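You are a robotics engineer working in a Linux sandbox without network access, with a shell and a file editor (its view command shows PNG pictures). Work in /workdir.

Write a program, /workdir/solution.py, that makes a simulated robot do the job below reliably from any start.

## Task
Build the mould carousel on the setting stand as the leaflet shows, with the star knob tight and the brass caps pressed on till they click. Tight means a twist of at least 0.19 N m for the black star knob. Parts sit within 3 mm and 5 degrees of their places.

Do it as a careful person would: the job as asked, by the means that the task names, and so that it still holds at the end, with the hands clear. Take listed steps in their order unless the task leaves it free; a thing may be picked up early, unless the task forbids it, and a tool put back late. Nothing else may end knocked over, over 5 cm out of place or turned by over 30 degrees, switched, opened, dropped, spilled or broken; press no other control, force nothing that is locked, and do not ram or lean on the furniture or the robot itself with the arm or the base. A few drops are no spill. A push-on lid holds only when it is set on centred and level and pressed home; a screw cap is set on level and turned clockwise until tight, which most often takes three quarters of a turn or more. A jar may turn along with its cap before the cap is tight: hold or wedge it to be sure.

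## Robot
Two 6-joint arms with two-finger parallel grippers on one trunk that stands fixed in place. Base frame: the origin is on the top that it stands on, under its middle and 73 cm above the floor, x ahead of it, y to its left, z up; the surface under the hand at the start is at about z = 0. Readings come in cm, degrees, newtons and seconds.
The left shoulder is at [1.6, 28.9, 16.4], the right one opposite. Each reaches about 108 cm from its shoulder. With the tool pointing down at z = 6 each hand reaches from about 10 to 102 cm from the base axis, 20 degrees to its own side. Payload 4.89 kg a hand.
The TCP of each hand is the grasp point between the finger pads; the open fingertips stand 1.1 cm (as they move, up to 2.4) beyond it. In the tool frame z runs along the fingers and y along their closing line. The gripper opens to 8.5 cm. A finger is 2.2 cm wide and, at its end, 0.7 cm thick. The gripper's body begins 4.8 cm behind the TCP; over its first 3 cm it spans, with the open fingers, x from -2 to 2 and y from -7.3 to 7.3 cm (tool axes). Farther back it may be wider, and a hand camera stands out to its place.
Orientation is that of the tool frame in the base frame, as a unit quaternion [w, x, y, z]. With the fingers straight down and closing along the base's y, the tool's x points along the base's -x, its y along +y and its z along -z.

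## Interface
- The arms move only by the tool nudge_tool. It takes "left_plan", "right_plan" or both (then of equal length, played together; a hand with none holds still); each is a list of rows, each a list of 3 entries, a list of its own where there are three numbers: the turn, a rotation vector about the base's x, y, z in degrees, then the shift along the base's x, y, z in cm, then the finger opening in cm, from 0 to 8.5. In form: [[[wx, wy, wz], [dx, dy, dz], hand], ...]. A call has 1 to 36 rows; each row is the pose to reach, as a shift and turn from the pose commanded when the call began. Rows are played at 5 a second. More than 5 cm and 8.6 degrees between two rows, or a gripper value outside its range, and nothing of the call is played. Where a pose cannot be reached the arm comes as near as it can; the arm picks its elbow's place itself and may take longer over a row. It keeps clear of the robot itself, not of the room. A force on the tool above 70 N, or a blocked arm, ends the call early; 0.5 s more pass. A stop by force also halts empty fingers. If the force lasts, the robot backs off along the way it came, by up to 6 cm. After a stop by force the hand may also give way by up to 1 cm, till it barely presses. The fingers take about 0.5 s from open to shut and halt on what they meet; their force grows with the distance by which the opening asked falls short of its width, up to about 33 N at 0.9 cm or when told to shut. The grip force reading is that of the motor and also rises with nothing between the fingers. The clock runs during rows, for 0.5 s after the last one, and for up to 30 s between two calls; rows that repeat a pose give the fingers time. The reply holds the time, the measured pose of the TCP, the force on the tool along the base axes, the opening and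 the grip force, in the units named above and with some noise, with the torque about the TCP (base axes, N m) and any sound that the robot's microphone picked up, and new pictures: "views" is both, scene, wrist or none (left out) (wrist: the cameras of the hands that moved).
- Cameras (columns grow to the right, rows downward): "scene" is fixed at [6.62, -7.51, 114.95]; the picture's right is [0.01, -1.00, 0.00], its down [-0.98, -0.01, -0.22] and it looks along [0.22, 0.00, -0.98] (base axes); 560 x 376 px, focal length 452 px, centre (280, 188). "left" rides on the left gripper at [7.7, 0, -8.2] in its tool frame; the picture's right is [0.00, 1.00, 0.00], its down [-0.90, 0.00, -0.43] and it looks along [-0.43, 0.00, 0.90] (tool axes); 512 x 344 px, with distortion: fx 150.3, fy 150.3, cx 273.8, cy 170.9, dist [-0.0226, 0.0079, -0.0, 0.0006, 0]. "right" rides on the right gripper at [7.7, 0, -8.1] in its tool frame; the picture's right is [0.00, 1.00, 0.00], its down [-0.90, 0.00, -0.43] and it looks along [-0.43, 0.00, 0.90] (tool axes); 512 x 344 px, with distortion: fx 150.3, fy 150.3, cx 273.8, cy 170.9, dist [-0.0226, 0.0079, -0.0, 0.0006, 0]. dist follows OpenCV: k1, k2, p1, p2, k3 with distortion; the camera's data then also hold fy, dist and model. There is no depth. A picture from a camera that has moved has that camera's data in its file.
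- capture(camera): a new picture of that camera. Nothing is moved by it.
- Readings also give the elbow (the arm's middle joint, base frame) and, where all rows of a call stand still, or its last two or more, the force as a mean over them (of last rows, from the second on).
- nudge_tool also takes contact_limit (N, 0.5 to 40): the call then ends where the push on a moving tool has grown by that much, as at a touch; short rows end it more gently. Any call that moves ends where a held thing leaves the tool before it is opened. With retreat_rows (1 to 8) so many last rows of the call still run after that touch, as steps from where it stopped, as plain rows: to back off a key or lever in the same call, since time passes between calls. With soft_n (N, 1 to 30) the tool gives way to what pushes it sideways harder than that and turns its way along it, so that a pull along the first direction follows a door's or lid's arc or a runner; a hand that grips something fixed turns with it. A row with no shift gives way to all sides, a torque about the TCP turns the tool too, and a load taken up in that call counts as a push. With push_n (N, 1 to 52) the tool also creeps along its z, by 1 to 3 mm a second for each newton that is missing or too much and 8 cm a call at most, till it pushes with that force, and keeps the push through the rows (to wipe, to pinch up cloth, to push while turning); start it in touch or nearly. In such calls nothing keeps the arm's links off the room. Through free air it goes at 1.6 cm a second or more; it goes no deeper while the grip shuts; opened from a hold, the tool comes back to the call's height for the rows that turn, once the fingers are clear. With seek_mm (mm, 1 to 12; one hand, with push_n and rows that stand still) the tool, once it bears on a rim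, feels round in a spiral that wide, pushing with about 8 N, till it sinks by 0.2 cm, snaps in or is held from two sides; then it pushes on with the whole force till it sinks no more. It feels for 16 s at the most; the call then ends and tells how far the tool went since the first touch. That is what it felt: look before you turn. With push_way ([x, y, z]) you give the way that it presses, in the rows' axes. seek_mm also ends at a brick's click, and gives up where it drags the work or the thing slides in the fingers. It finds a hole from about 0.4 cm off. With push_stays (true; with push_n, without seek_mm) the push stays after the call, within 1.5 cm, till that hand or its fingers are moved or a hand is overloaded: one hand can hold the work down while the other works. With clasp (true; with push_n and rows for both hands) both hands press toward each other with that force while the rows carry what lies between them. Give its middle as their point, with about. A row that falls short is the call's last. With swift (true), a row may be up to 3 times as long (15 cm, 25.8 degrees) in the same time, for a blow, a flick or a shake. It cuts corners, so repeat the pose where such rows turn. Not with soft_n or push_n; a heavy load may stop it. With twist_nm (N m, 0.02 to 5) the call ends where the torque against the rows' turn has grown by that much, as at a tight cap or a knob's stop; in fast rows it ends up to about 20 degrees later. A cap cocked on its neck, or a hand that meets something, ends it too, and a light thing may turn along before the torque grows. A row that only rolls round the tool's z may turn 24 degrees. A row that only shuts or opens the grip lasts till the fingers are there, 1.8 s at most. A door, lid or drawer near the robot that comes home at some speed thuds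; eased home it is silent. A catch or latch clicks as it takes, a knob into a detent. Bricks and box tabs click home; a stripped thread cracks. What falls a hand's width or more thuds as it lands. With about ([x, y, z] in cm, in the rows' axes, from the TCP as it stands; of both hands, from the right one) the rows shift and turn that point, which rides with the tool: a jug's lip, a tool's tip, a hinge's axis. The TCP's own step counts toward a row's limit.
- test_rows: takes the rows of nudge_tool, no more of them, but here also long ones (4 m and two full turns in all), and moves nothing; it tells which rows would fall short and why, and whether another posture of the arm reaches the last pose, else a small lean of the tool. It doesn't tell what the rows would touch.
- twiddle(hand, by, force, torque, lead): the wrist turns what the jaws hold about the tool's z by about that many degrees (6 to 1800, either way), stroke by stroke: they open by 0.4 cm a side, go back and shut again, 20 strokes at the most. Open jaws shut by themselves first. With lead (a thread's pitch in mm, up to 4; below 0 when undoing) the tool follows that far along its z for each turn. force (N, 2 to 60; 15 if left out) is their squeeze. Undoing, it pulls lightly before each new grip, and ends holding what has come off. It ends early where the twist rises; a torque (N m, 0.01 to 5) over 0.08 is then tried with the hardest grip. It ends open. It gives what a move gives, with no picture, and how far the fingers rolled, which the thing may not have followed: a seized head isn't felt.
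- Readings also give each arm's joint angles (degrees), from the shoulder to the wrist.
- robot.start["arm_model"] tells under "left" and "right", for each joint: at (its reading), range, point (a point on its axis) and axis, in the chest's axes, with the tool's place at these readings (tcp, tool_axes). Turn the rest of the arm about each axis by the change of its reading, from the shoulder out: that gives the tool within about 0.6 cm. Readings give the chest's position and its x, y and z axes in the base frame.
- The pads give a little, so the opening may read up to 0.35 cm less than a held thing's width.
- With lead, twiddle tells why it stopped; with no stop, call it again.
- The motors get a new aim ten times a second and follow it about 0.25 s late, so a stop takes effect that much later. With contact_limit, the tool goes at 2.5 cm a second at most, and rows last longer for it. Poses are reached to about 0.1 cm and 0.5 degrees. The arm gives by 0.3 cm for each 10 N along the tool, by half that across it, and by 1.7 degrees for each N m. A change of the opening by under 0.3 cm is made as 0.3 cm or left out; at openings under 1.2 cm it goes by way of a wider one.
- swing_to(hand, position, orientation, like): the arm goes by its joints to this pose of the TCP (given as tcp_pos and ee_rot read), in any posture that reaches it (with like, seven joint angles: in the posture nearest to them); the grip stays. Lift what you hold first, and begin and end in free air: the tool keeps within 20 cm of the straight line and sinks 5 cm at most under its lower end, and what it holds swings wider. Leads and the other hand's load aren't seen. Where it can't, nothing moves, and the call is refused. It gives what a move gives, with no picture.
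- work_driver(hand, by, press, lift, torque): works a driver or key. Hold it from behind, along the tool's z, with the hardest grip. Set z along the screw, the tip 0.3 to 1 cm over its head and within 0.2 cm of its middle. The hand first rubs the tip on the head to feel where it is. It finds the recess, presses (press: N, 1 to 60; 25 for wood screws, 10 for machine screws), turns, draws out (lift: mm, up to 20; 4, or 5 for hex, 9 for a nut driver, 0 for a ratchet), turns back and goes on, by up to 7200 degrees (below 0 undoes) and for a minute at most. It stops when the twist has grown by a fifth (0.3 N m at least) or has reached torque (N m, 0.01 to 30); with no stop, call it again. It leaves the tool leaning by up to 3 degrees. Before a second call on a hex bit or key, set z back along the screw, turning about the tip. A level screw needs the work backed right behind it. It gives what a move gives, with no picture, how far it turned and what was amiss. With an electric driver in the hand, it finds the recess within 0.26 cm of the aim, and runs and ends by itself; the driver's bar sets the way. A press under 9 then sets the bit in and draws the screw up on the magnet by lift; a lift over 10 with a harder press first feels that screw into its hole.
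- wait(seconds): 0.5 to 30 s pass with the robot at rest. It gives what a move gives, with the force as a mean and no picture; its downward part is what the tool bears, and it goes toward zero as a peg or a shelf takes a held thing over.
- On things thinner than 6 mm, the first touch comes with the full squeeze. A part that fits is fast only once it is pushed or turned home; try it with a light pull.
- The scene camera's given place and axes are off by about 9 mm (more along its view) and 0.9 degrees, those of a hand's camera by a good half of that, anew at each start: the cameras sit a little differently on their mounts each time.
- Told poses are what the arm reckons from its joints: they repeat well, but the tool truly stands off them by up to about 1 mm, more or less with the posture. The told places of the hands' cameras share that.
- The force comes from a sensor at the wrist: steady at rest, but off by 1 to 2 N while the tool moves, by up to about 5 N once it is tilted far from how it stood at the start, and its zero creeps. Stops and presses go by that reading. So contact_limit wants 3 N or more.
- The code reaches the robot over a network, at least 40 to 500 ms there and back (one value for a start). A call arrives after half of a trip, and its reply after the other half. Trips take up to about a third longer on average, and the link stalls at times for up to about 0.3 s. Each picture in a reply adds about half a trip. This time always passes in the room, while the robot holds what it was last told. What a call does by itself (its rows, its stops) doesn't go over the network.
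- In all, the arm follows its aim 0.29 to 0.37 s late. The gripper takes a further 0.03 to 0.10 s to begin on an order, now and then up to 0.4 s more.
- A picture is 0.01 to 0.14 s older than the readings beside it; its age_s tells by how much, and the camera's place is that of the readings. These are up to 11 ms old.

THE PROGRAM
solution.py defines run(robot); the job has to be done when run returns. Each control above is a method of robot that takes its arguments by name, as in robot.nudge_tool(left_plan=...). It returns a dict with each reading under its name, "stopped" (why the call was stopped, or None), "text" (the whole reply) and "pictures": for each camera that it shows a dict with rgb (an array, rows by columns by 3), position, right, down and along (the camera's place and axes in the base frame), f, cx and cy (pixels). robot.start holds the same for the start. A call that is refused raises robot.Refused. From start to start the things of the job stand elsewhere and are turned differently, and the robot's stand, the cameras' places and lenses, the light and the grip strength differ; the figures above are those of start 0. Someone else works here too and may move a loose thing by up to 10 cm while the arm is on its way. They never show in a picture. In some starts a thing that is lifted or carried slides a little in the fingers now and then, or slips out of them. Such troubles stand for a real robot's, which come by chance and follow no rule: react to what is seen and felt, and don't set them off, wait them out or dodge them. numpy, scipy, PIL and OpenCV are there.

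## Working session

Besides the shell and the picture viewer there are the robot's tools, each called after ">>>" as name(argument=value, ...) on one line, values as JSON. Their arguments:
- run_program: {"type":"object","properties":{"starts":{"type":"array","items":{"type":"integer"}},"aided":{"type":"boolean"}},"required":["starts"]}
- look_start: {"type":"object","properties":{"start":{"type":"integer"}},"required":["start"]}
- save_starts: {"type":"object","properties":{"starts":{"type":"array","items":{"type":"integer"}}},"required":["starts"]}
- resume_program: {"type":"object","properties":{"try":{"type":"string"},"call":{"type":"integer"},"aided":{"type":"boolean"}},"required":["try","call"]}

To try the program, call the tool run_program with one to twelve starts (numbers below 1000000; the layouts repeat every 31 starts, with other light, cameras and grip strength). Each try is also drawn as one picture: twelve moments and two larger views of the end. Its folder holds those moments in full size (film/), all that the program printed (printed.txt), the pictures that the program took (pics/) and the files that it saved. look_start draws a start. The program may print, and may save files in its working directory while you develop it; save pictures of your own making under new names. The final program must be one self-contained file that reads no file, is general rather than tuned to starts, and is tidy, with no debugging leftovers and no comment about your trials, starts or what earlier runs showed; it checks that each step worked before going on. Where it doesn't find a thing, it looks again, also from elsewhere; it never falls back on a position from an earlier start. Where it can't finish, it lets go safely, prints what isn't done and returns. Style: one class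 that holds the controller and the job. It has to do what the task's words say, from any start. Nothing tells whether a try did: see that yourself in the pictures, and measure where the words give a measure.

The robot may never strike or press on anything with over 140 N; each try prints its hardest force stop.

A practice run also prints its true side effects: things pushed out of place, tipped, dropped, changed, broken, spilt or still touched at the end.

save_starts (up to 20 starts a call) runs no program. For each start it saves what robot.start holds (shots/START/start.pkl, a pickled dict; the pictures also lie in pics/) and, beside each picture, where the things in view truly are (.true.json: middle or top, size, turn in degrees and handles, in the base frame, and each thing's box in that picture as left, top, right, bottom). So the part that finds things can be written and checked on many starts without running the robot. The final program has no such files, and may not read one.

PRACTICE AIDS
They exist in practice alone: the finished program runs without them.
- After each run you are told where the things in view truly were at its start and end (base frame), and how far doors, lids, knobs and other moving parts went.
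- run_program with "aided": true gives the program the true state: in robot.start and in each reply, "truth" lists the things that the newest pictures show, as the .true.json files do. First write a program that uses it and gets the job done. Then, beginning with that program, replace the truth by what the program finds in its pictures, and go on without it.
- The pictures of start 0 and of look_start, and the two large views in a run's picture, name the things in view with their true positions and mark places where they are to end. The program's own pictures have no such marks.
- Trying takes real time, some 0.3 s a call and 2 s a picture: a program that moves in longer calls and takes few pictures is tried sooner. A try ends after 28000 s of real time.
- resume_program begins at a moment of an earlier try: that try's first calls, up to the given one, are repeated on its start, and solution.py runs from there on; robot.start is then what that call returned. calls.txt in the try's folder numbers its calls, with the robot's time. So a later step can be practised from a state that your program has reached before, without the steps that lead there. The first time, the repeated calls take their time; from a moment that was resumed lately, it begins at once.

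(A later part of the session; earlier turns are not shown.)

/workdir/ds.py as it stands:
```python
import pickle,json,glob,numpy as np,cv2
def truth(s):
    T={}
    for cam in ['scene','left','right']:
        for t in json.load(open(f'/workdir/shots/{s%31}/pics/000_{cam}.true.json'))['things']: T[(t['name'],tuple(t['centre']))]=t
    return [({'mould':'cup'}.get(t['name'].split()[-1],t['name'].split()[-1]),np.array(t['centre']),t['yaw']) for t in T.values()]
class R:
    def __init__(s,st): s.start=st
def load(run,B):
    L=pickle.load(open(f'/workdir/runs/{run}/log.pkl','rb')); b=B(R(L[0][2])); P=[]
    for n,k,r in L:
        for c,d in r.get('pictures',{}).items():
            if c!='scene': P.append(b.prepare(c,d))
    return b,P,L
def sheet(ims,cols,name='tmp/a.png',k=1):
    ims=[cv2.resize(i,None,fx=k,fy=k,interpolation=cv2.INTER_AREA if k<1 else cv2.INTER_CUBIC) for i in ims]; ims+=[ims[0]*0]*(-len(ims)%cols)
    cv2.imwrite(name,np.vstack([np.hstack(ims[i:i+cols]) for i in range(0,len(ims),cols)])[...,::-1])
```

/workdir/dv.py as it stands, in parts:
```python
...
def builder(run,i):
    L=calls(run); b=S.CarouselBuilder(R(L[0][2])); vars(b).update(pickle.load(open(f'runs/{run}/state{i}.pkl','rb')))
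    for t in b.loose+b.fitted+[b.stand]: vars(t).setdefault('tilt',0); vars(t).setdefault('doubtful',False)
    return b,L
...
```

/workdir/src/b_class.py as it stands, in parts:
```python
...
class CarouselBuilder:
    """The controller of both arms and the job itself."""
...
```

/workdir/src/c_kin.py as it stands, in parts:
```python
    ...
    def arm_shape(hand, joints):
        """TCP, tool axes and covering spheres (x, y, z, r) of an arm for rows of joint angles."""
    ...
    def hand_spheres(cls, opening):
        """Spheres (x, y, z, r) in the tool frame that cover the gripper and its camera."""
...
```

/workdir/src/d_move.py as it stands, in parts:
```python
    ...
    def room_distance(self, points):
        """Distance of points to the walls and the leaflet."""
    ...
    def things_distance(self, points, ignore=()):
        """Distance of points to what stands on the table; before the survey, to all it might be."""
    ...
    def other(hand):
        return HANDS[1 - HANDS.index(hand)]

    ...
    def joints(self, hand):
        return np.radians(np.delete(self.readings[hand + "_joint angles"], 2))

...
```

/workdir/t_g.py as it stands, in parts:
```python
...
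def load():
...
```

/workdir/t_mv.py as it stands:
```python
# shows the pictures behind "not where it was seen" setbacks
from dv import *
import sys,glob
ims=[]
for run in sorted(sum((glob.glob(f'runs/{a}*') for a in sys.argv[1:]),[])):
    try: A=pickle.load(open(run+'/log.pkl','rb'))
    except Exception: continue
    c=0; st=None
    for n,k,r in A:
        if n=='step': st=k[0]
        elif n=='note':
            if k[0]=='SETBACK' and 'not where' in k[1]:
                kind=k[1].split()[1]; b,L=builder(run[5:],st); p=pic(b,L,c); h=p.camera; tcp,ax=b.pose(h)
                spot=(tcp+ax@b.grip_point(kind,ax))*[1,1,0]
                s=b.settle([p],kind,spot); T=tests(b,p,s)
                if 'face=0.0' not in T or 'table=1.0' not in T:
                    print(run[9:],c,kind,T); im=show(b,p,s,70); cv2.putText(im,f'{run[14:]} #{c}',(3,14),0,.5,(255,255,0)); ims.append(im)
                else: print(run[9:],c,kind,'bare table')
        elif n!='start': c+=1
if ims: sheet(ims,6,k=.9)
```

```bash
cd /workdir && python3 lg.py 028_start72 a 398:426 | cut -c1-220; python3 lg.py 028_start72 a 560:564 | cut -c1-260; python3 lg.py 028_start76 a 286:294 | cut -c1-260;  python3 lg.py 028_start82 a 390:397 | cut -c1-260; python3 t_mv.py 028_start81 028_start79 028_start77
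```

```text
398 919s l nudg 1 {} [ 27.95 -50.91  10.55] [ 0.6 -0.2 -0.4] [-0.02  0.06  0.  ] 5.72 
400 921s l nudg 2 {} [ 28.08 -50.8   10.58] [ 0.4 -0.3 -0.4] [0.02 0.04 0.02] 5.72 
401 927s l nudg 24 {'contact_limit': 5} [ 28.09 -50.81   4.67] [ 0.6  0.1 -0.2] [-0.04  0.06  0.  ] 5.72 
402 928s l nudg 2 {} [ 28.1  -50.81   4.7 ] [0.9 0.4 0.4] [-0.03  0.03 -0.01] 4.08 
404 930s l nudg 4 {} [ 28.08 -50.82  10.56] [ 0.7  0.  -0.6] [-0.04  0.09 -0.01] 2.79  4 : the held thing left the tool
  n SETBACK the cup did not come up with the hand
405 931s l nudg 2 {} [ 28.08 -50.83  10.55] [ 0.9  0.  -0.9] [-0.06  0.12 -0.01] 5.32 
406 935s l nudg 14 {} [ 28.09 -40.95  21.06] [ 0.9  0.4 -0.5] [-0.03  0.1   0.  ] 5.32 
408 942s l nudg 20 {} [ 29.1  -42.32  13.1 ] [0.9 0.5 0.3] [-0.07  0.1   0.01] 5.32 
410 947s l nudg 17 {} [ 29.09 -42.32  13.08] [ 0.4  0.4 -0.2] [-0.05  0.03  0.01] 5.32 
412 952s l nudg 20 {} [ 24.26 -40.52  13.14] [ 1.   0.5 -0.3] [-0.06  0.1   0.01] 5.32 
413 955s l nudg 10 {} [ 22.03 -39.34  13.11] [ 1.   0.5 -0.3] [-0.04  0.13  0.  ] 5.32 
  n examined cup [ 24.14 -50.34   2.29] 156.19 95.5 3 3 [0.84 1.95 0.91]
415 960s l nudg 14 {} [ 24.14 -40.3   19.16] [ 0.5  0.1 -0.5] [-0.01  0.06  0.  ] 5.32 
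417 965s l nudg 17 {} [ 24.18 -40.35  19.16] [ 1.2  0.1 -0.2] [0.   0.14 0.  ] 5.32 
419 970s l nudg 20 {} [ 24.18 -40.4   19.11] [ 1.1  0.2 -0.2] [-0.03  0.12  0.01] 5.32 
420 973s l nudg 12 {} [ 24.12 -40.35  19.18] [ 0.8  0.3 -0.4] [-0.03  0.1   0.01] 5.32 
  n shove cup [ 22.04 -49.42   0.  ] 4.7 left [ 22.04 -49.42   0.  ] [-5.44  2.54  0.  ] [3.18 3.18 5.36]
422 985s l nudg 16 {} [ 30.3  -47.51   8.17] [-1.6 -2.1 -0.2] [ 0.2  -0.24  0.03] 0.0 
423 990s l nudg 19 {'contact_limit': 6} [ 27.09 -50.66   2.8 ] [-1.1 -1.6  0.4] [ 0.2  -0.22  0.  ] 0.0 
424 995s l nudg 22 {'contact_limit': 10} [ 21.63 -48.11   2.81] [-0.9 -2.  -0.1] [ 0.18 -0.16 -0.01] 0.0 
425 997s l nudg 6 {} [ 25.08 -45.09   8.18] [-1.  -2.1 -0.1] [ 0.2  -0.17 -0.03] 0.0 
426 1002s l nudg 20 {} [ 23.9  -41.35  17.97] [ 0.4  0.2 -0.9] [-0.01  0.03  0.  ] 8.52 
560 1426s r nudg 16 {} [ 13.52 -28.64  68.4 ] [0.9 0.4 0.3] [-0.03  0.14 -0.01] 8.52 
561 1434s l nudg 35 {} [ 26.27 -50.85   5.26] [-2.8 -4.2  0.3] [ 0.28 -0.31 -0.23] 0.0 
562 1439s l nudg 19 {'contact_limit': 6} [ 22.46 -53.72   5.62] [-2.6 -4.   0. ] [ 0.24 -0.27 -0.22] 0.0 the left forearm leant on something, up to 81 N stops so far: 1  16 : the arm was blocked (forearm on something outside)
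563 1441s l nudg 6 {} [ 28.16 -50.76   8.57] [-3.3 -4.1 -0.1] [ 0.24 -0.29 -0.2 ] 0.0 stops so far: 1
564 1444s l nudg 13 {} [ 18.4  -40.8   21.03] [ 0.7 -0.2 -0.5] [0.04 0.08 0.  ] 8.52 stops so far: 1
286 738s l nudg 2 {} [37.95  5.27  7.75] [ 0.3 -0.3  0.1] [0.02 0.03 0.03] 6.44 
287 740s l nudg 5 {} [37.95  5.25 16.68] [ 0.1 -0.4 -0.1] [0.08 0.02 0.03] 6.44 
  n seen ring left
  s 8 ('ring', 3) 288
289 745s l nudg 18 {} [ 21.98 -43.32   6.75] [-0.2  0.1 -0.3] [-0.01 -0.01  0.04] 6.84 left hand out of reach, approached as far as the arm can: row 17 (row 17: the arm would meet the robot's body; short by 0.8 cm and 1.0 degrees)
  n SETBACK the left arm fell short on its way
290 747s l nudg 5 {} [ 21.89 -43.44   6.7 ] [0.3 0.5 1.4] [-0.06  0.03  0.05] 6.84 left hand out of reach, approached as far as the arm can: row 2 (row 2: the arm would meet the robot's body; short by 0.2 cm and 9.0 degrees)
  n SETBACK the left arm fell short on its way
291 749s l nudg 10 {} [ 21.66 -43.6    6.62] [1.1 0.7 0.3] [-0.09  0.17  0.05] 6.84 left hand out of reach, approached as far as the arm can: row 5 (row 5: the arm would meet the robot's body; short by 0.0 cm and 5.0 degrees)
  n SETBACK the left arm fell short on its way
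292 754s l nudg 14 {} [ 15.44 -18.37   6.77] [-0.1 -0.5  2.3] [ 0.14 -0.02  0.03] 6.84 
294 756s l nudg 2 {} [ 15.53 -18.27   6.64] [ 0.1 -0.5  1.5] [0.11 0.02 0.03] 6.84 
390 1073s r nudg 5 {} [ 30.03 -37.26  18.85] [ 0.1  0.5 -0.5] [-0.07  0.03 -0.02] 5.28 head pan, tilt: [-37.2, 56.3]
  n seen cup right
  s 14 ('cup', 4) 391
392 1079s r nudg 16 {} [ 13.44 -28.68  68.47] [ 0.7 -0.2 -0.5] [0.05 0.13 0.01] 5.28 head pan, tilt: [-37.2, 56.3]
393 1087s l nudg 36 {} [ 20.31 -44.56  11.09] [0.  0.3 0.6] [-0.04  0.04  0.04] 5.71 left hand out of reach, approached as far as the arm can: row 35 (row 35: the arm would meet the robot's body; short by 0.9 cm and 1.0 degrees) head pan, tilt: [-37.2, 56.3]
  n SETBACK the left arm fell short on its way
394 1090s l nudg 6 {} [ 20.3  -44.53  10.98] [-0.2  0.3  0.6] [-0.05  0.    0.03] 5.71 left hand out of reach, approached as far as the arm can: row 1 (row 1: the arm would meet the robot's body; short by 0.1 cm and 3.0 degrees) head pan, tilt: [-37.2, 56.3]
  n SETBACK the left arm fell short on its way
395 1098s l nudg 35 {} [13.4  28.55 68.47] [-0.9  0.   0.9] [ 0.   -0.06  0.03] 5.71 head pan, tilt: [-37.2, 56.3]
396 1103s r nudg 18 {} [ 19.86 -44.71  10.62] [ 0.3 -0.6 -0.1] [ 0.1   0.08 -0.04] 5.76 head pan, tilt: [-37.2, 56.3]
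start77 140 knob share=1.00 face=1.00 inner=0.43 table=0.77 carr=0.23 edge=0.30 shade=-0.20 hole=-0.08 g=-0.13 b=-0.06 lev=57.99 lobed=0.01
start79 104 plate share=0.92 face=0.72 inner=0.37 table=0.64 carr=0.36 edge=0.06 shade=-0.01 hole=-0.20 g=-0.12 b=0.00 lev=120.90
start79 106 plate share=0.88 face=0.67 inner=0.48 table=0.58 carr=0.42 edge=0.06 shade=0.01 hole=-0.27 g=-0.13 b=0.00 lev=97.57
start81 131 sleeve share=1.00 face=0.00 inner=0.00 table=0.51 carr=0.00 edge=0.14 shade=0.11 hole=-0.25 g=-0.04 b=-0.27 lev=88.16
start81 135 sleeve share=1.00 face=0.00 inner=0.00 table=0.50 carr=0.00 edge=0.10 shade=0.00 hole=-0.03 g=-0.02 b=-0.28 lev=81.53
start81 138 sleeve share=1.00 face=0.00 inner=0.00 table=0.51 carr=0.00 edge=0.09 shade=0.12 hole=-0.07 g=-0.04 b=-0.27 lev=118.70
start81 141 sleeve share=1.00 face=0.00 inner=0.00 table=0.50 carr=0.00 edge=0.09 shade=0.00 hole=-0.02 g=-0.02 b=-0.28 lev=75.82
start81 144 sleeve share=1.00 face=0.00 inner=0.00 table=0.52 carr=0.00 edge=0.29 shade=0.05 hole=-0.27 g=-0.05 b=-0.23 lev=115.44
```

View /workdir/tmp/a.png

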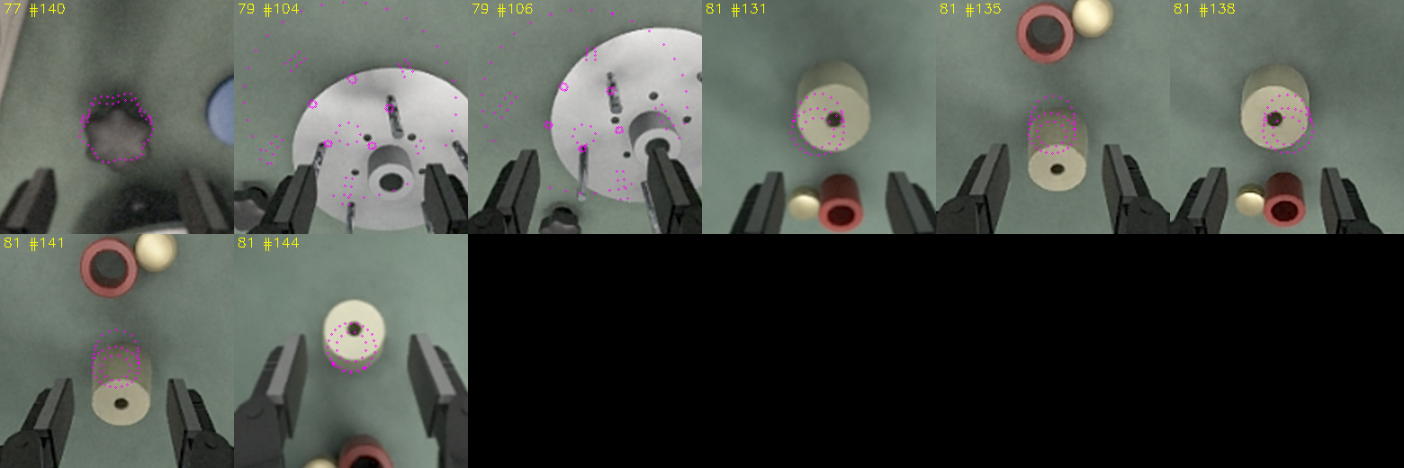

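```bash
cd /workdir && cat > t_gap.py <<'EOF'
# gaps at refusals / leans: t_gap.py RUNPREFIX...
import sys
from dv import *
import glob
for f in sorted(sum((glob.glob(f'runs/{a}*/log.pkl') for a in sys.argv[1:]),[])):
    A=pickle.load(open(f,'rb')); i=-1; st=0
    for nm,k,r in A:
        if nm=='step': st=k[0]
        if nm in('note','step'): continue
        i+=1; t=r.get('text','')
        if ('out of reach' in t or 'leant' in t) and nm=='nudge_tool':
            b,_=builder(f[5:-8],st)
            hand='left' if 'left_plan' in k else 'right'; b.readings=r
            j=b.joints(hand); tcp,axes,arm=b.arm_shape(hand,j); sh=b.hand_spheres(r[hand+'_gripper_width'])
            g=np.column_stack([tcp[0]+sh[:,:3]@axes[0].T,sh[:,3]]); me=np.vstack([arm[0],g]); n=arm.shape[1]
            oa=b.arm_shape(b.other(hand),b.joints(b.other(hand)))[2][0]; out=[]
            for name,o,lo in (('own',arm[0,:18],38),('other',oa,4),('mast',S.MAST,4)):
                d=np.linalg.norm(me[:,None,:3]-o[None,:,:3],axis=2)-me[:,None,3]-o[None,:,3]
                for part,sl in (('arm',slice(lo,n)),('fing',slice(n,n+36)),('body',slice(n+36,n+38)),('cam',slice(n+38,n+40))):
                    x=d[sl]; a,c=np.unravel_index(x.argmin(),x.shape)
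                    if x.min()<7: out.append(f'{name}:{part}{a+sl.start-(n if part!="arm" else 0)}-{c}={x.min():.1f}')
            th=b.things_distance(me[4:n,:3])-me[4:n,3]; rm=b.room_distance(me[4:n,:3])-me[4:n,3]
            print(f[5:-8],i,hand,tcp[0].round(1),np.degrees(j).round(),*out,f'things{th.argmin()+4}={th.min():.1f}@{me[4+th.argmin()].round(0)} room{rm.argmin()+4}={rm.min():.1f}','LEANT' if 'leant' in t else '')
EOF
python3 t_gap.py 028_start72 028_start76 028_start82 025_start67
```

```text
025_start67 428 left [ 17.1 -49.9   7.9] [ 64.  65.  40. 109.  45. -84.] other:fing29-1=3.2 mast:arm15-4=5.2 things9=-6.2@[-3. 29. 20.  5.] room46=9.6 
025_start67 435 left [ 17.2 -49.8   8.4] [ 64.  64.  40. 109.  45.  95.] other:fing14-1=3.3 other:cam38-3=4.8 mast:arm15-4=5.3 things9=-6.1@[-3. 29. 20.  5.] room46=9.7 
025_start67 443 left [ 17.6 -49.6   7.7] [ 64.  65.  41. 109.  45. -85.] other:fing29-1=3.6 mast:arm15-4=5.4 things9=-6.3@[-3. 29. 20.  5.] room46=9.9 
025_start67 450 left [ 17.5 -49.6   7.7] [ 64.  64.  41. 109.  45.  95.] other:fing14-1=3.5 other:cam38-3=4.9 mast:arm15-4=5.4 things9=-6.2@[-3. 29. 20.  5.] room46=9.9 
025_start67 458 left [ 17.5 -49.6   7.7] [ 64.  64.  41. 109.  45. -85.] other:fing29-1=3.5 mast:arm15-4=5.4 things9=-6.2@[-3. 29. 20.  5.] room46=9.9 
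025_start67 468 left [ 17.  -49.9   8.3] [ 64.  64.  40. 109.  45.  96.] other:fing14-1=3.2 other:cam38-3=4.7 mast:arm15-4=5.2 things9=-6.1@[-3. 29. 20.  5.] room46=9.6 
025_start67 476 left [ 17.6 -49.6   7.6] [ 64.  64.  41. 109.  45. -85.] other:fing29-1=3.6 mast:arm15-4=5.4 things9=-6.2@[-3. 29. 20.  5.] room46=9.9 
025_start67 484 left [ 17.1 -49.9   8.3] [ 64.  64.  41. 109.  45.  96.] other:fing14-1=3.3 other:cam38-3=4.8 mast:arm15-4=5.3 things9=-6.1@[-3. 29. 20.  5.] room46=9.7 
025_start67 492 left [ 17.4 -49.6   7.7] [ 64.  64.  41. 109.  45. -85.] other:fing29-1=3.5 mast:arm15-4=5.4 things9=-6.2@[-3. 29. 20.  5.] room46=9.9 
025_start67 499 left [ 17.4 -49.6   8.2] [ 64.  64.  41. 109.  45.  96.] other:fing14-1=3.5 other:cam38-3=5.0 mast:arm15-4=5.5 things9=-6.2@[-3. 29. 20.  5.] room46=10.0 
028_start72 562 left [ 22.5 -53.7   5.6] [59. 82. 18. 99. 25. 88.] mast:arm15-2=2.5 things9=-6.7@[-1. 28. 18.  5.] room46=6.7 LEANT
028_start72 583 left [ 22.6 -53.4   4.4] [ 59.  81.  20. 100.  25.  87.] mast:arm15-2=2.6 things9=-6.7@[-1. 28. 18.  5.] room32=6.6 LEANT
028_start72 584 left [ 28.7 -50.3   7.1] [54. 78. 21. 88. 25. 77.] mast:arm15-2=5.7 things9=-6.7@[-0. 27. 18.  5.] room32=4.3 LEANT
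028_start76 289 left [ 22.  -43.3   6.8] [ 70.  61.  38.  99.  90. -78.] other:arm46-3=5.5 other:fing33-2=5.6 other:body37-3=5.9 mast:arm20-5=1.1 things11=-6.4@[-2. 23. 25.  5.] room41=5.0 
028_start76 290 left [ 21.9 -43.4   6.7] [ 70.  61.  38.  99.  90. -85.] other:arm46-3=5.5 other:fing34-4=6.1 other:body37-3=5.9 mast:arm20-5=1.1 things11=-6.4@[-2. 23. 25.  5.] room41=5.0 
028_start76 291 left [ 21.7 -43.6   6.6] [  71.   61.   38.   99.   90. -118.] other:arm46-3=5.3 other:body37-3=5.7 mast:arm20-5=1.0 things11=-6.4@[-2. 23. 25.  5.] room41=4.9 
028_start82 393 left [ 20.4 -44.6  11.1] [ 70.  62.  31.  92.  85. -91.] other:arm46-3=6.1 other:fing29-2=5.4 other:body37-3=5.5 mast:arm20-5=1.2 things32=5.0@[ 31. -31.  35.   7.] room32=30.8 
028_start82 394 left [ 20.3 -44.5  11. ] [ 70.  62.  31.  92.  85. -96.] other:arm46-3=6.0 other:fing29-2=5.7 other:body37-3=5.3 mast:arm20-5=1.1 things32=5.0@[ 31. -32.  35.   7.] room32=30.8 
```

```bash
cd /workdir && python3 lg.py 028_start81 a 126:160 | cut -c1-150; cat > tmp/q.py <<'EOF'
import sys; sys.path.insert(0,'/workdir')
from dv import *
import glob
b,L=builder('028_start72',14)
for i in (561,562,583,584):
    b.readings=L[i][2]; arm=b.arm_shape('left',b.joints('left'))[2][0]
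    print(i,L[i][2]['text'].split('\n')[-1][:100]); 
    print(np.column_stack([np.arange(15,42),arm[15:42],b.things_distance(arm[15:42,:3])-arm[15:42,3]])[[0,2,3,4,5,6,7,8,9,10,12,14,16,17,18,22,25]].round(1).tolist())
b,L=builder('028_start81',2); print([(t.kind,t.place,t.votes) for t in b.loose if t.kind in('sleeve','cup','cap')])
EOF
python3 tmp/q.py
```

```text
126 333s r nudg 17 {} [33.3  12.78 13.04] [-0.3 -0.8 -0.9] [ 0.16 -0.04  0.01] 5.27 
128 337s r nudg 17 {} [33.23 12.73 13.15] [-0.7 -0.8 -0.4] [ 0.16 -0.1  -0.01] 5.27 
  n examined cup [33.23 12.86  0.  ] -0.0 0 3 3 [2.43 1.12 1.23]
130 341s r nudg 11 {} [35.06 14.58  8.83] [ 0.5 -0.6 -0.5] [0.11 0.04 0.01] 4.9 
  n SETBACK the sleeve is not where it was seen
132 347s r nudg 23 {} [ 13.42 -28.61  68.44] [ 0.1 -0.2 -0.5] [0.05 0.   0.  ] 4.9 
133 352s l nudg 20 {} [43.09 17.04 29.7 ] [0.4 0.8 1.1] [-0.15  0.05  0.02] 4.83 
134 355s l nudg 10 {} [35.03 14.52  8.85] [0.3 0.7 1.4] [-0.11  0.04  0.03] 4.83 
  n SETBACK the sleeve is not where it was seen
136 360s l nudg 21 {} [35.05 14.51  8.84] [0.  0.1 0.5] [-0.03 -0.02  0.02] 4.83 
137 362s l nudg 4 {} [35.13 14.58  8.83] [0.2 0.2 1. ] [-0.04  0.    0.01] 4.83 
  n SETBACK the sleeve is not where it was seen
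139 367s l nudg 20 {} [35.05 14.58  8.87] [0.  0.7 0.7] [-0.13 -0.01  0.02] 4.83 
140 369s l nudg 5 {} [35.1  14.53  8.88] [ 0.3 -0.1  0.5] [0.02 0.03 0.03] 4.83 
  n SETBACK the sleeve is not where it was seen
142 374s l nudg 20 {} [13.38 28.59 68.42] [ 0.4 -0.1  1. ] [0.02 0.04 0.03] 4.83 
143 380s r nudg 26 {} [35.46 14.98  8.93] [-0.9 -1.5  0.9] [ 0.29 -0.17 -0.04] 4.9 
  n SETBACK the sleeve is not where it was seen
145 386s r nudg 21 {} [38.43 18.7  10.87] [-0.1 -0.6 -0.9] [ 0.08 -0.02  0.  ] 4.9 
146 387s r nudg 3 {} [38.43 18.88 11.48] [-0.1 -0.9 -1.1] [ 0.13 -0.03 -0.01] 4.9 
148 391s r nudg 17 {} [38.48 18.91 11.47] [-0.3 -0.6 -0.3] [ 0.1  -0.07 -0.01] 4.9 
150 396s r nudg 17 {} [38.46 18.9  11.53] [-0.3 -0.7 -0.4] [ 0.12 -0.07  0.  ] 4.9 
  n examined sleeve [38.45 19.    0.  ] -0.0 0 3 3 [1.83 1.43]
152 402s r nudg 24 {} [ 13.49 -28.59  68.36] [ 0.1 -1.3 -0.5] [0.22 0.01 0.  ] 4.9 
153 407s l nudg 20 {} [38.48 18.99  8.79] [0.6 0.2 0.8] [-0.05  0.07  0.04] 4.83 
155 408s l nudg 2 {} [38.55 18.94  8.91] [0.5 0.5 1.4] [-0.1   0.05  0.02] 4.83 
156 414s l nudg 23 {'contact_limit': 5} [38.56 18.88  3.35] [-0.1  0.7  0.5] [-0.13 -0.03  0.02] 4.83 
157 415s l nudg 2 {} [38.56 18.88  3.36] [-0.1  0.3  0.9] [-0.05 -0.04  0.04] 3.2 
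159 417s l nudg 4 {} [38.53 18.9   8.81] [-0.1  0.2  0.5] [-0.05 -0.02  0.01] 3.2 
160 421s l nudg 17 {} [ 35.69 -10.98  19.04] [-0.4  0.1  0. ] [-0.01 -0.08  0.03] 3.2 
561 chest axes: [[1.0, -0.0001, 0.0], [0.0001, 1.0, 0.0], [0.0, 0.0, 1.0]]
[[15.0, 13.2, 6.7, 23.4, 5.3, 6.7], [17.0, 17.9, -0.2, 25.1, 5.3, 6.7], [18.0, 27.1, 6.0, 25.1, 5.8, 6.2], [19.0, 22.1, 2.7, 25.1, 5.8, 6.2], [20.0, 17.2, -0.7, 25.1, 5.8, 6.2], [21.0, 28.7, 7.2, 25.1, 4.3, 7.7], [22.0, 30.9, 4.0, 24.3, 4.3, 7.7], [23.0, 33.0, 0.8, 23.5, 4.3, 5.0], [24.0, 35.2, -2.4, 22.7, 4.3, 2.9], [25.0, 37.4, -5.6, 21.9, 4.3, 2.0], [27.0, 41.7, -11.9, 20.3, 4.3, 3.5], [29.0, 46.0, -18.3, 18.7, 4.3, 6.9], [31.0, 50.3, -24.6, 17.1, 4.3, 7.7], [32.0, 50.3, -25.8, 16.9, 7.0, 5.0], [33.0, 39.1, -30.8, 17.3, 5.2, 6.8], [37.0, 40.3, -31.4, 17.1, 4.4, 7.6], [40.0, 43.6, -37.5, 16.0, 4.4, 7.6]]
562 stopped in row 16 (left hand): the arm was blocked (forearm on something outside); the commanded pos
[[15.0, 11.6, 6.1, 21.4, 5.3, 6.7], [17.0, 15.9, -1.1, 22.7, 5.3, 6.7], [18.0, 25.4, 4.6, 22.7, 5.8, 6.2], [19.0, 20.3, 1.5, 22.7, 5.8, 6.2], [20.0, 15.1, -1.6, 22.7, 5.8, 6.2], [21.0, 27.1, 5.6, 22.7, 4.3, 7.7], [22.0, 29.1, 2.3, 22.0, 4.3, 6.2], [23.0, 31.1, -1.0, 21.4, 4.3, 3.0], [24.0, 33.1, -4.3, 20.7, 4.3, 0.9], [25.0, 35.1, -7.6, 20.0, 4.3, 0.1], [27.0, 39.1, -14.2, 18.7, 4.3, 2.8], [29.0, 43.1, -20.8, 17.4, 4.3, 5.9], [31.0, 47.1, -27.4, 16.1, 4.3, 7.7], [32.0, 47.1, -28.6, 15.9, 7.0, 5.0], [33.0, 35.6, -33.0, 16.1, 5.2, 6.8], [37.0, 36.8, -33.6, 16.1, 4.4, 7.6], [40.0, 39.8, -40.0, 16.0, 4.4, 7.6]]
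583 stopped in row 16 (left hand): the arm was blocked (forearm on something outside); the commanded pos
[[15.0, 11.7, 6.1, 21.5, 5.3, 6.7], [17.0, 16.0, -1.1, 22.8, 5.3, 6.7], [18.0, 25.5, 4.7, 22.8, 5.8, 6.2], [19.0, 20.4, 1.6, 22.8, 5.8, 6.2], [20.0, 15.3, -1.5, 22.8, 5.8, 6.2], [21.0, 27.2, 5.7, 22.8, 4.3, 7.7], [22.0, 29.2, 2.4, 22.0, 4.3, 6.2], [23.0, 31.2, -0.8, 21.2, 4.3, 2.9], [24.0, 33.2, -4.1, 20.4, 4.3, 0.5], [25.0, 35.2, -7.4, 19.6, 4.3, -0.3], [27.0, 39.2, -14.0, 18.0, 4.3, 2.1], [29.0, 43.2, -20.5, 16.4, 4.3, 5.2], [31.0, 47.2, -27.1, 14.9, 4.3, 7.7], [32.0, 47.2, -28.2, 14.7, 7.0, 5.0], [33.0, 35.7, -32.7, 14.9, 5.2, 6.8], [37.0, 36.9, -33.3, 14.9, 4.4, 7.6], [40.0, 40.0, -39.7, 14.7, 4.4, 7.6]]
584 stops so far: 2
[[15.0, 14.1, 6.9, 23.5, 5.3, 6.7], [17.0, 19.0, 0.2, 25.2, 5.3, 6.7], [18.0, 28.0, 6.6, 25.2, 5.8, 6.2], [19.0, 23.1, 3.1, 25.2, 5.8, 6.2], [20.0, 18.2, -0.4, 25.2, 5.8, 6.2], [21.0, 29.6, 7.8, 25.2, 4.3, 7.7], [22.0, 31.9, 4.6, 24.6, 4.3, 7.7], [23.0, 34.1, 1.5, 24.0, 4.3, 5.7], [24.0, 36.4, -1.7, 23.4, 4.3, 3.8], [25.0, 38.6, -4.8, 22.8, 4.3, 3.0], [27.0, 43.2, -11.1, 21.6, 4.3, 4.8], [29.0, 47.7, -17.4, 20.4, 4.3, 7.7], [31.0, 52.2, -23.7, 19.2, 4.3, 7.7], [32.0, 52.3, -24.9, 19.0, 7.0, 5.0], [33.0, 41.2, -30.1, 19.4, 5.2, 6.8], [37.0, 42.4, -30.7, 19.2, 4.4, 7.6], [40.0, 45.9, -36.7, 17.9, 4.4, 7.6]]
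[('cap', array([ 28.33, -27.77,   0.  ]), 17), ('cup', array([ 28.87, -34.73,   0.  ]), 19), ('cap', array([ 43.88, -28.98,   0.  ]), 13), ('cup', array([ 13.32, -25.33,   0.  ]), 10), ('cap', array([ 46.38, -40.04,   0.  ]), 12), ('cup', array([ 20.74, -41.03,   0.  ]), 9), ('cap', array([ 14.04, -15.51,   0.  ]), 15), ('cup', array([ 38.04, -33.45,   0.  ]), 17), ('cap', array([40.99, 17.54,  0.  ]), 19), ('sleeve', array([35.07, 14.54,  0.  ]), 19), ('sleeve', array([38.43, 18.92,  0.  ]), 1), ('cup', array([33.25, 12.8 ,  0.  ]), 2)]
```

```bash
cd /workdir && cat > tmp/q2.py <<'EOF'
import sys; sys.path.insert(0,'/workdir')
from dv import *
import glob
M=S.MAST; D=np.vstack([np.linspace(a,c,6)[:-1] for a,c in zip(M[3:9],M[4:10])])
out=[]
for f in sorted(glob.glob('runs/02[1-8]*/log.pkl')):
    try: L=[x for x in pickle.load(open(f,'rb')) if x[0]=='nudge_tool']
    except Exception: continue
    for hand in S.HANDS:
        J=np.radians([np.delete(r[hand+'_joint angles'],2) for _,_,r in L]); arm=S.CarouselBuilder.arm_shape(hand,J)[2][:,4:28]
        g=lambda M:np.linalg.norm(arm[:,:,None,:3]-M[:,:3],axis=-1)-arm[:,:,None,3]-M[:,3]
        d,e=g(M),g(D); m=d.min((1,2)); i=m.argmin()
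        if m[i]<2.5:
            a,c=np.unravel_index(d[i].argmin(),d[i].shape); print(f[5:-8],hand,f'{m[i]:.2f} arm{a+4}-{c} dense {e[i].min():.2f}',arm[i,a].round(1),'REFUSED' if 'out of reach' in L[i][2]['text'] else '')
EOF
python3 tmp/q2.py
```

```text
023_start25 left 1.16 arm20-5 dense 1.16 [ 4.2  2.8 38.3  5.8] 
023_start46 left 1.37 arm20-5 dense 1.37 [ 4.8  2.  37.   5.8] 
023_start47 left 1.99 arm20-5 dense 1.99 [ 4.9  2.9 38.6  5.8] 
025_start64 right 2.48 arm20-6 dense 2.21 [-10.4 -13.   46.6   5.8] 
025_start65 left 1.95 arm20-5 dense 1.95 [ 5.   2.8 38.4  5.8] 
025_start69 left 1.49 arm20-5 dense 1.23 [ 3.5  3.8 40.   5.8] 
025_start84 left 2.31 arm20-5 dense 2.31 [ 5.4  2.7 38.3  5.8] 
025_start85 right 2.18 arm20-6 dense 1.87 [ -5.5 -11.9  47.8   5.8] 
026_start67 left 1.78 arm20-5 dense 1.78 [ 5.2  2.  37.   5.8] 
028_start72 left 1.80 arm20-6 dense 1.18 [ 2.2  5.6 42.5  5.8] 
028_start72 right 1.56 arm20-6 dense 1.50 [ -2.3 -10.   46.9   5.8] 
028_start73 left 1.32 arm20-5 dense 1.32 [ 4.5  2.5 37.8  5.8] 
028_start76 left 0.96 arm20-5 dense 0.96 [ 4.4  2.  36.9  5.8] REFUSED
028_start77 left 1.44 arm20-5 dense 1.44 [ 4.9  2.  36.9  5.8] 
028_start78 left 1.79 arm20-5 dense 1.79 [ 5.   2.5 37.8  5.8] 
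028_start80 left 1.44 arm20-5 dense 1.44 [ 4.9  2.1 37.1  5.8] 
028_start81 left 1.50 arm20-5 dense 1.34 [ 3.9  3.5 39.5  5.8] 
028_start82 left 1.08 arm20-5 dense 1.08 [ 4.6  1.9 36.7  5.8] REFUSED
028_start98 left 1.90 arm20-5 dense 1.84 [ 5.5  1.7 36.4  5.8] 
```

```bash
cd /workdir && python3 lg.py 028_start81 a 56:125 | awk '{print}' | cut -c1-120 | sed -E 's/\[[-0-9. ]+\] \[[-0-9. ]+\] ([0-9.]+) *$/\1/' | head -80; python3 - <<'EOF'
from dv import *
for i in (1,2):
    b,L=builder('028_start81',i); print([(t.kind,t.place[:2].round(1).tolist(),t.votes) for t in b.loose if t.kind not in('ring',)])
EOF
```

```text
56 169s r nudg 2 {} [ 28.12 -21.75   2.63] 2.55
58 171s r nudg 4 {} [ 28.13 -21.77   7.31] 2.55
59 173s r nudg 8 {} [ 13.98 -15.52   7.29] 2.55
60 178s r nudg 21 {'contact_limit': 5} [ 14.03 -15.51   2.66] [0.7 0.7 0.4] [-0.06  0.07  0.01] 2.55  21 : the force on 
61 179s r nudg 2 {} [ 14.03 -15.51   2.65] 3.77
62 180s r nudg 3 {} [ 14.01 -15.53   7.31] 3.77
63 185s r nudg 11 {} [ 44.92 -20.    10.37] 5.68
65 186s r nudg 2 {} [ 44.82 -20.06  10.37] 5.68
66 192s r nudg 24 {'contact_limit': 5} [ 44.79 -20.07   4.41] 5.68
67 193s r nudg 2 {} [ 44.8  -20.07   4.43] 4.15
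69 195s r nudg 4 {} [ 44.78 -20.06  10.29] 4.15
70 197s r nudg 8 {} [ 37.98 -33.49  10.37] 4.15
71 203s r nudg 25 {'contact_limit': 5} [ 38.05 -33.51   4.44] 4.15
72 204s r nudg 2 {} [ 38.04 -33.5    4.31] 5.37
73 206s r nudg 4 {} [ 37.99 -33.49  10.21] 5.37
74 208s r nudg 4 {} [ 36.34 -22.62  10.39] 5.75
76 214s r nudg 24 {'contact_limit': 5} [ 36.38 -22.65   4.4 ] 5.75
77 216s r nudg 2 {} [ 36.36 -22.65   4.42] 4.22
79 217s r nudg 4 {} [ 36.29 -22.65  10.3 ] 4.22
80 221s r nudg 16 {} [38.07  5.56 10.37] 4.22
81 227s r nudg 25 {'contact_limit': 5} [38.14  5.57  4.41] 4.22
82 228s r nudg 2 {} [38.12  5.58  4.27] 5.27
83 230s r nudg 4 {} [38.09  5.55 10.18] 5.27
84 233s r nudg 9 {} [46.63 -7.71  7.33] 4.22
86 238s r nudg 21 {'contact_limit': 5} [46.65 -7.67  2.61] 4.22
87 240s r nudg 2 {} [46.64 -7.68  2.62] 2.58
89 241s r nudg 4 {} [46.63 -7.7   7.27] 2.58
90 244s r nudg 12 {} [40.98 17.48  7.3 ] 2.58
91 249s r nudg 21 {'contact_limit': 5} [40.99 17.48  2.64] 2.58
92 250s r nudg 2 {} [40.95 17.49  2.5 ] 3.81
93 252s r nudg 3 {} [40.97 17.47  7.15] 3.81
94 254s r nudg 6 {} [43.14 -2.37  8.83] 4.79
96 256s r nudg 2 {} [43.24 -2.29  8.84] 4.79
97 261s r nudg 23 {'contact_limit': 5} [43.22 -2.31  3.38] 4.79
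98 262s r nudg 2 {} [43.22 -2.31  3.38] 3.16
100 264s r nudg 4 {} [43.19 -2.32  8.88] 3.16
101 267s r nudg 11 {} [35.1  14.56  8.89] 3.16
102 269s r nudg 24 {'contact_limit': 5} [35.1  14.56  7.95] [-0.1 -0.5 -0.3] [ 0.1  -0.04  0.02] 3.16  9 : the force on 
103 271s r nudg 2 {} [35.1  14.56  7.95] 4.35
104 272s r nudg 4 {} [35.08 14.52 13.46] 4.35
105 274s r nudg 6 {} [19.06 10.39 12.77] 5.68
107 276s r nudg 2 {} [19.06 10.52 12.72] 5.68
108 283s r nudg 31 {'contact_limit': 5} [19.07 10.56  4.19] 5.68
109 284s r nudg 2 {} [19.07 10.56  4.19] 4.08
111 286s r nudg 6 {} [19.07 10.51 12.77] 4.08
112 292s r nudg 21 {} [ 35.77 -10.81  19.84] 4.08
113 293s r nudg 3 {} [ 35.76 -10.79  19.84] 4.08
  n slip plate -0.04 [0.12 0.   4.19] 0.01
115 294s r nudg 2 {} [ 35.7  -10.87  18.17] 4.08
116 295s r nudg 2 {} [ 35.75 -10.95  18.1 ] 4.08
117 296s r nudg 2 {} [ 35.68 -10.87  18.12] 4.08
118 297s r nudg 2 {} [ 35.68 -10.87  18.13] 4.08
119 300s r nudg 32 {'contact_limit': 5} [ 35.73 -10.81  16.22] [ 0.1 -1.7 -6.5] [ 0.08 -0.09 -0.01] 4.08  12 : the force
  n down [0.03 0.04 7.03]
120 321s r nudg 3 {'push_n': 9, 'seek_mm': 4} [ 35.81 -11.06   9.17] [ 1.2  0.6 -6.3] [ 0.11 -0.07  0.  ] 4.08  touch: [
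  n seek [ 0.11 -0.14 -0.02]
121 323s r nudg 2 {} [ 35.81 -11.05   9.17] 5.27
122 324s r nudg 6 {} [ 35.77 -11.08  19.81] 5.27
  n seen plate right
  s 2 ('sleeve', None) 123
124 329s r nudg 17 {} [33.29 12.87 13.13] 5.27
[('cup', [44.9, -20.0], 13), ('cup', [36.3, -22.7], 13), ('cap', [28.1, -21.8], 13), ('cap', [28.3, -27.7], 13), ('cup', [28.9, -34.7], 13), ('sleeve', [43.2, -2.4], 14), ('cap', [46.6, -7.7], 14), ('cap', [43.9, -28.9], 10), ('cup', [13.3, -25.3], 10), ('cap', [46.4, -40.0], 9), ('cup', [20.7, -41.0], 9), ('plate', [19.1, 10.5], 8), ('washer', [50.7, 21.2], 4), ('knob', [60.2, 22.5], 3)]
[('cap', [28.3, -27.8], 17), ('cup', [28.9, -34.7], 19), ('cap', [43.9, -29.0], 13), ('cup', [13.3, -25.3], 10), ('cap', [46.4, -40.0], 12), ('cup', [20.7, -41.0], 9), ('washer', [50.7, 21.2], 4), ('knob', [60.2, 22.5], 3), ('cap', [14.0, -15.5], 15), ('cup', [38.0, -33.4], 17), ('cap', [41.0, 17.5], 19), ('sleeve', [35.1, 14.5], 19), ('sleeve', [38.4, 18.9], 1), ('cup', [33.2, 12.8], 2)]
```

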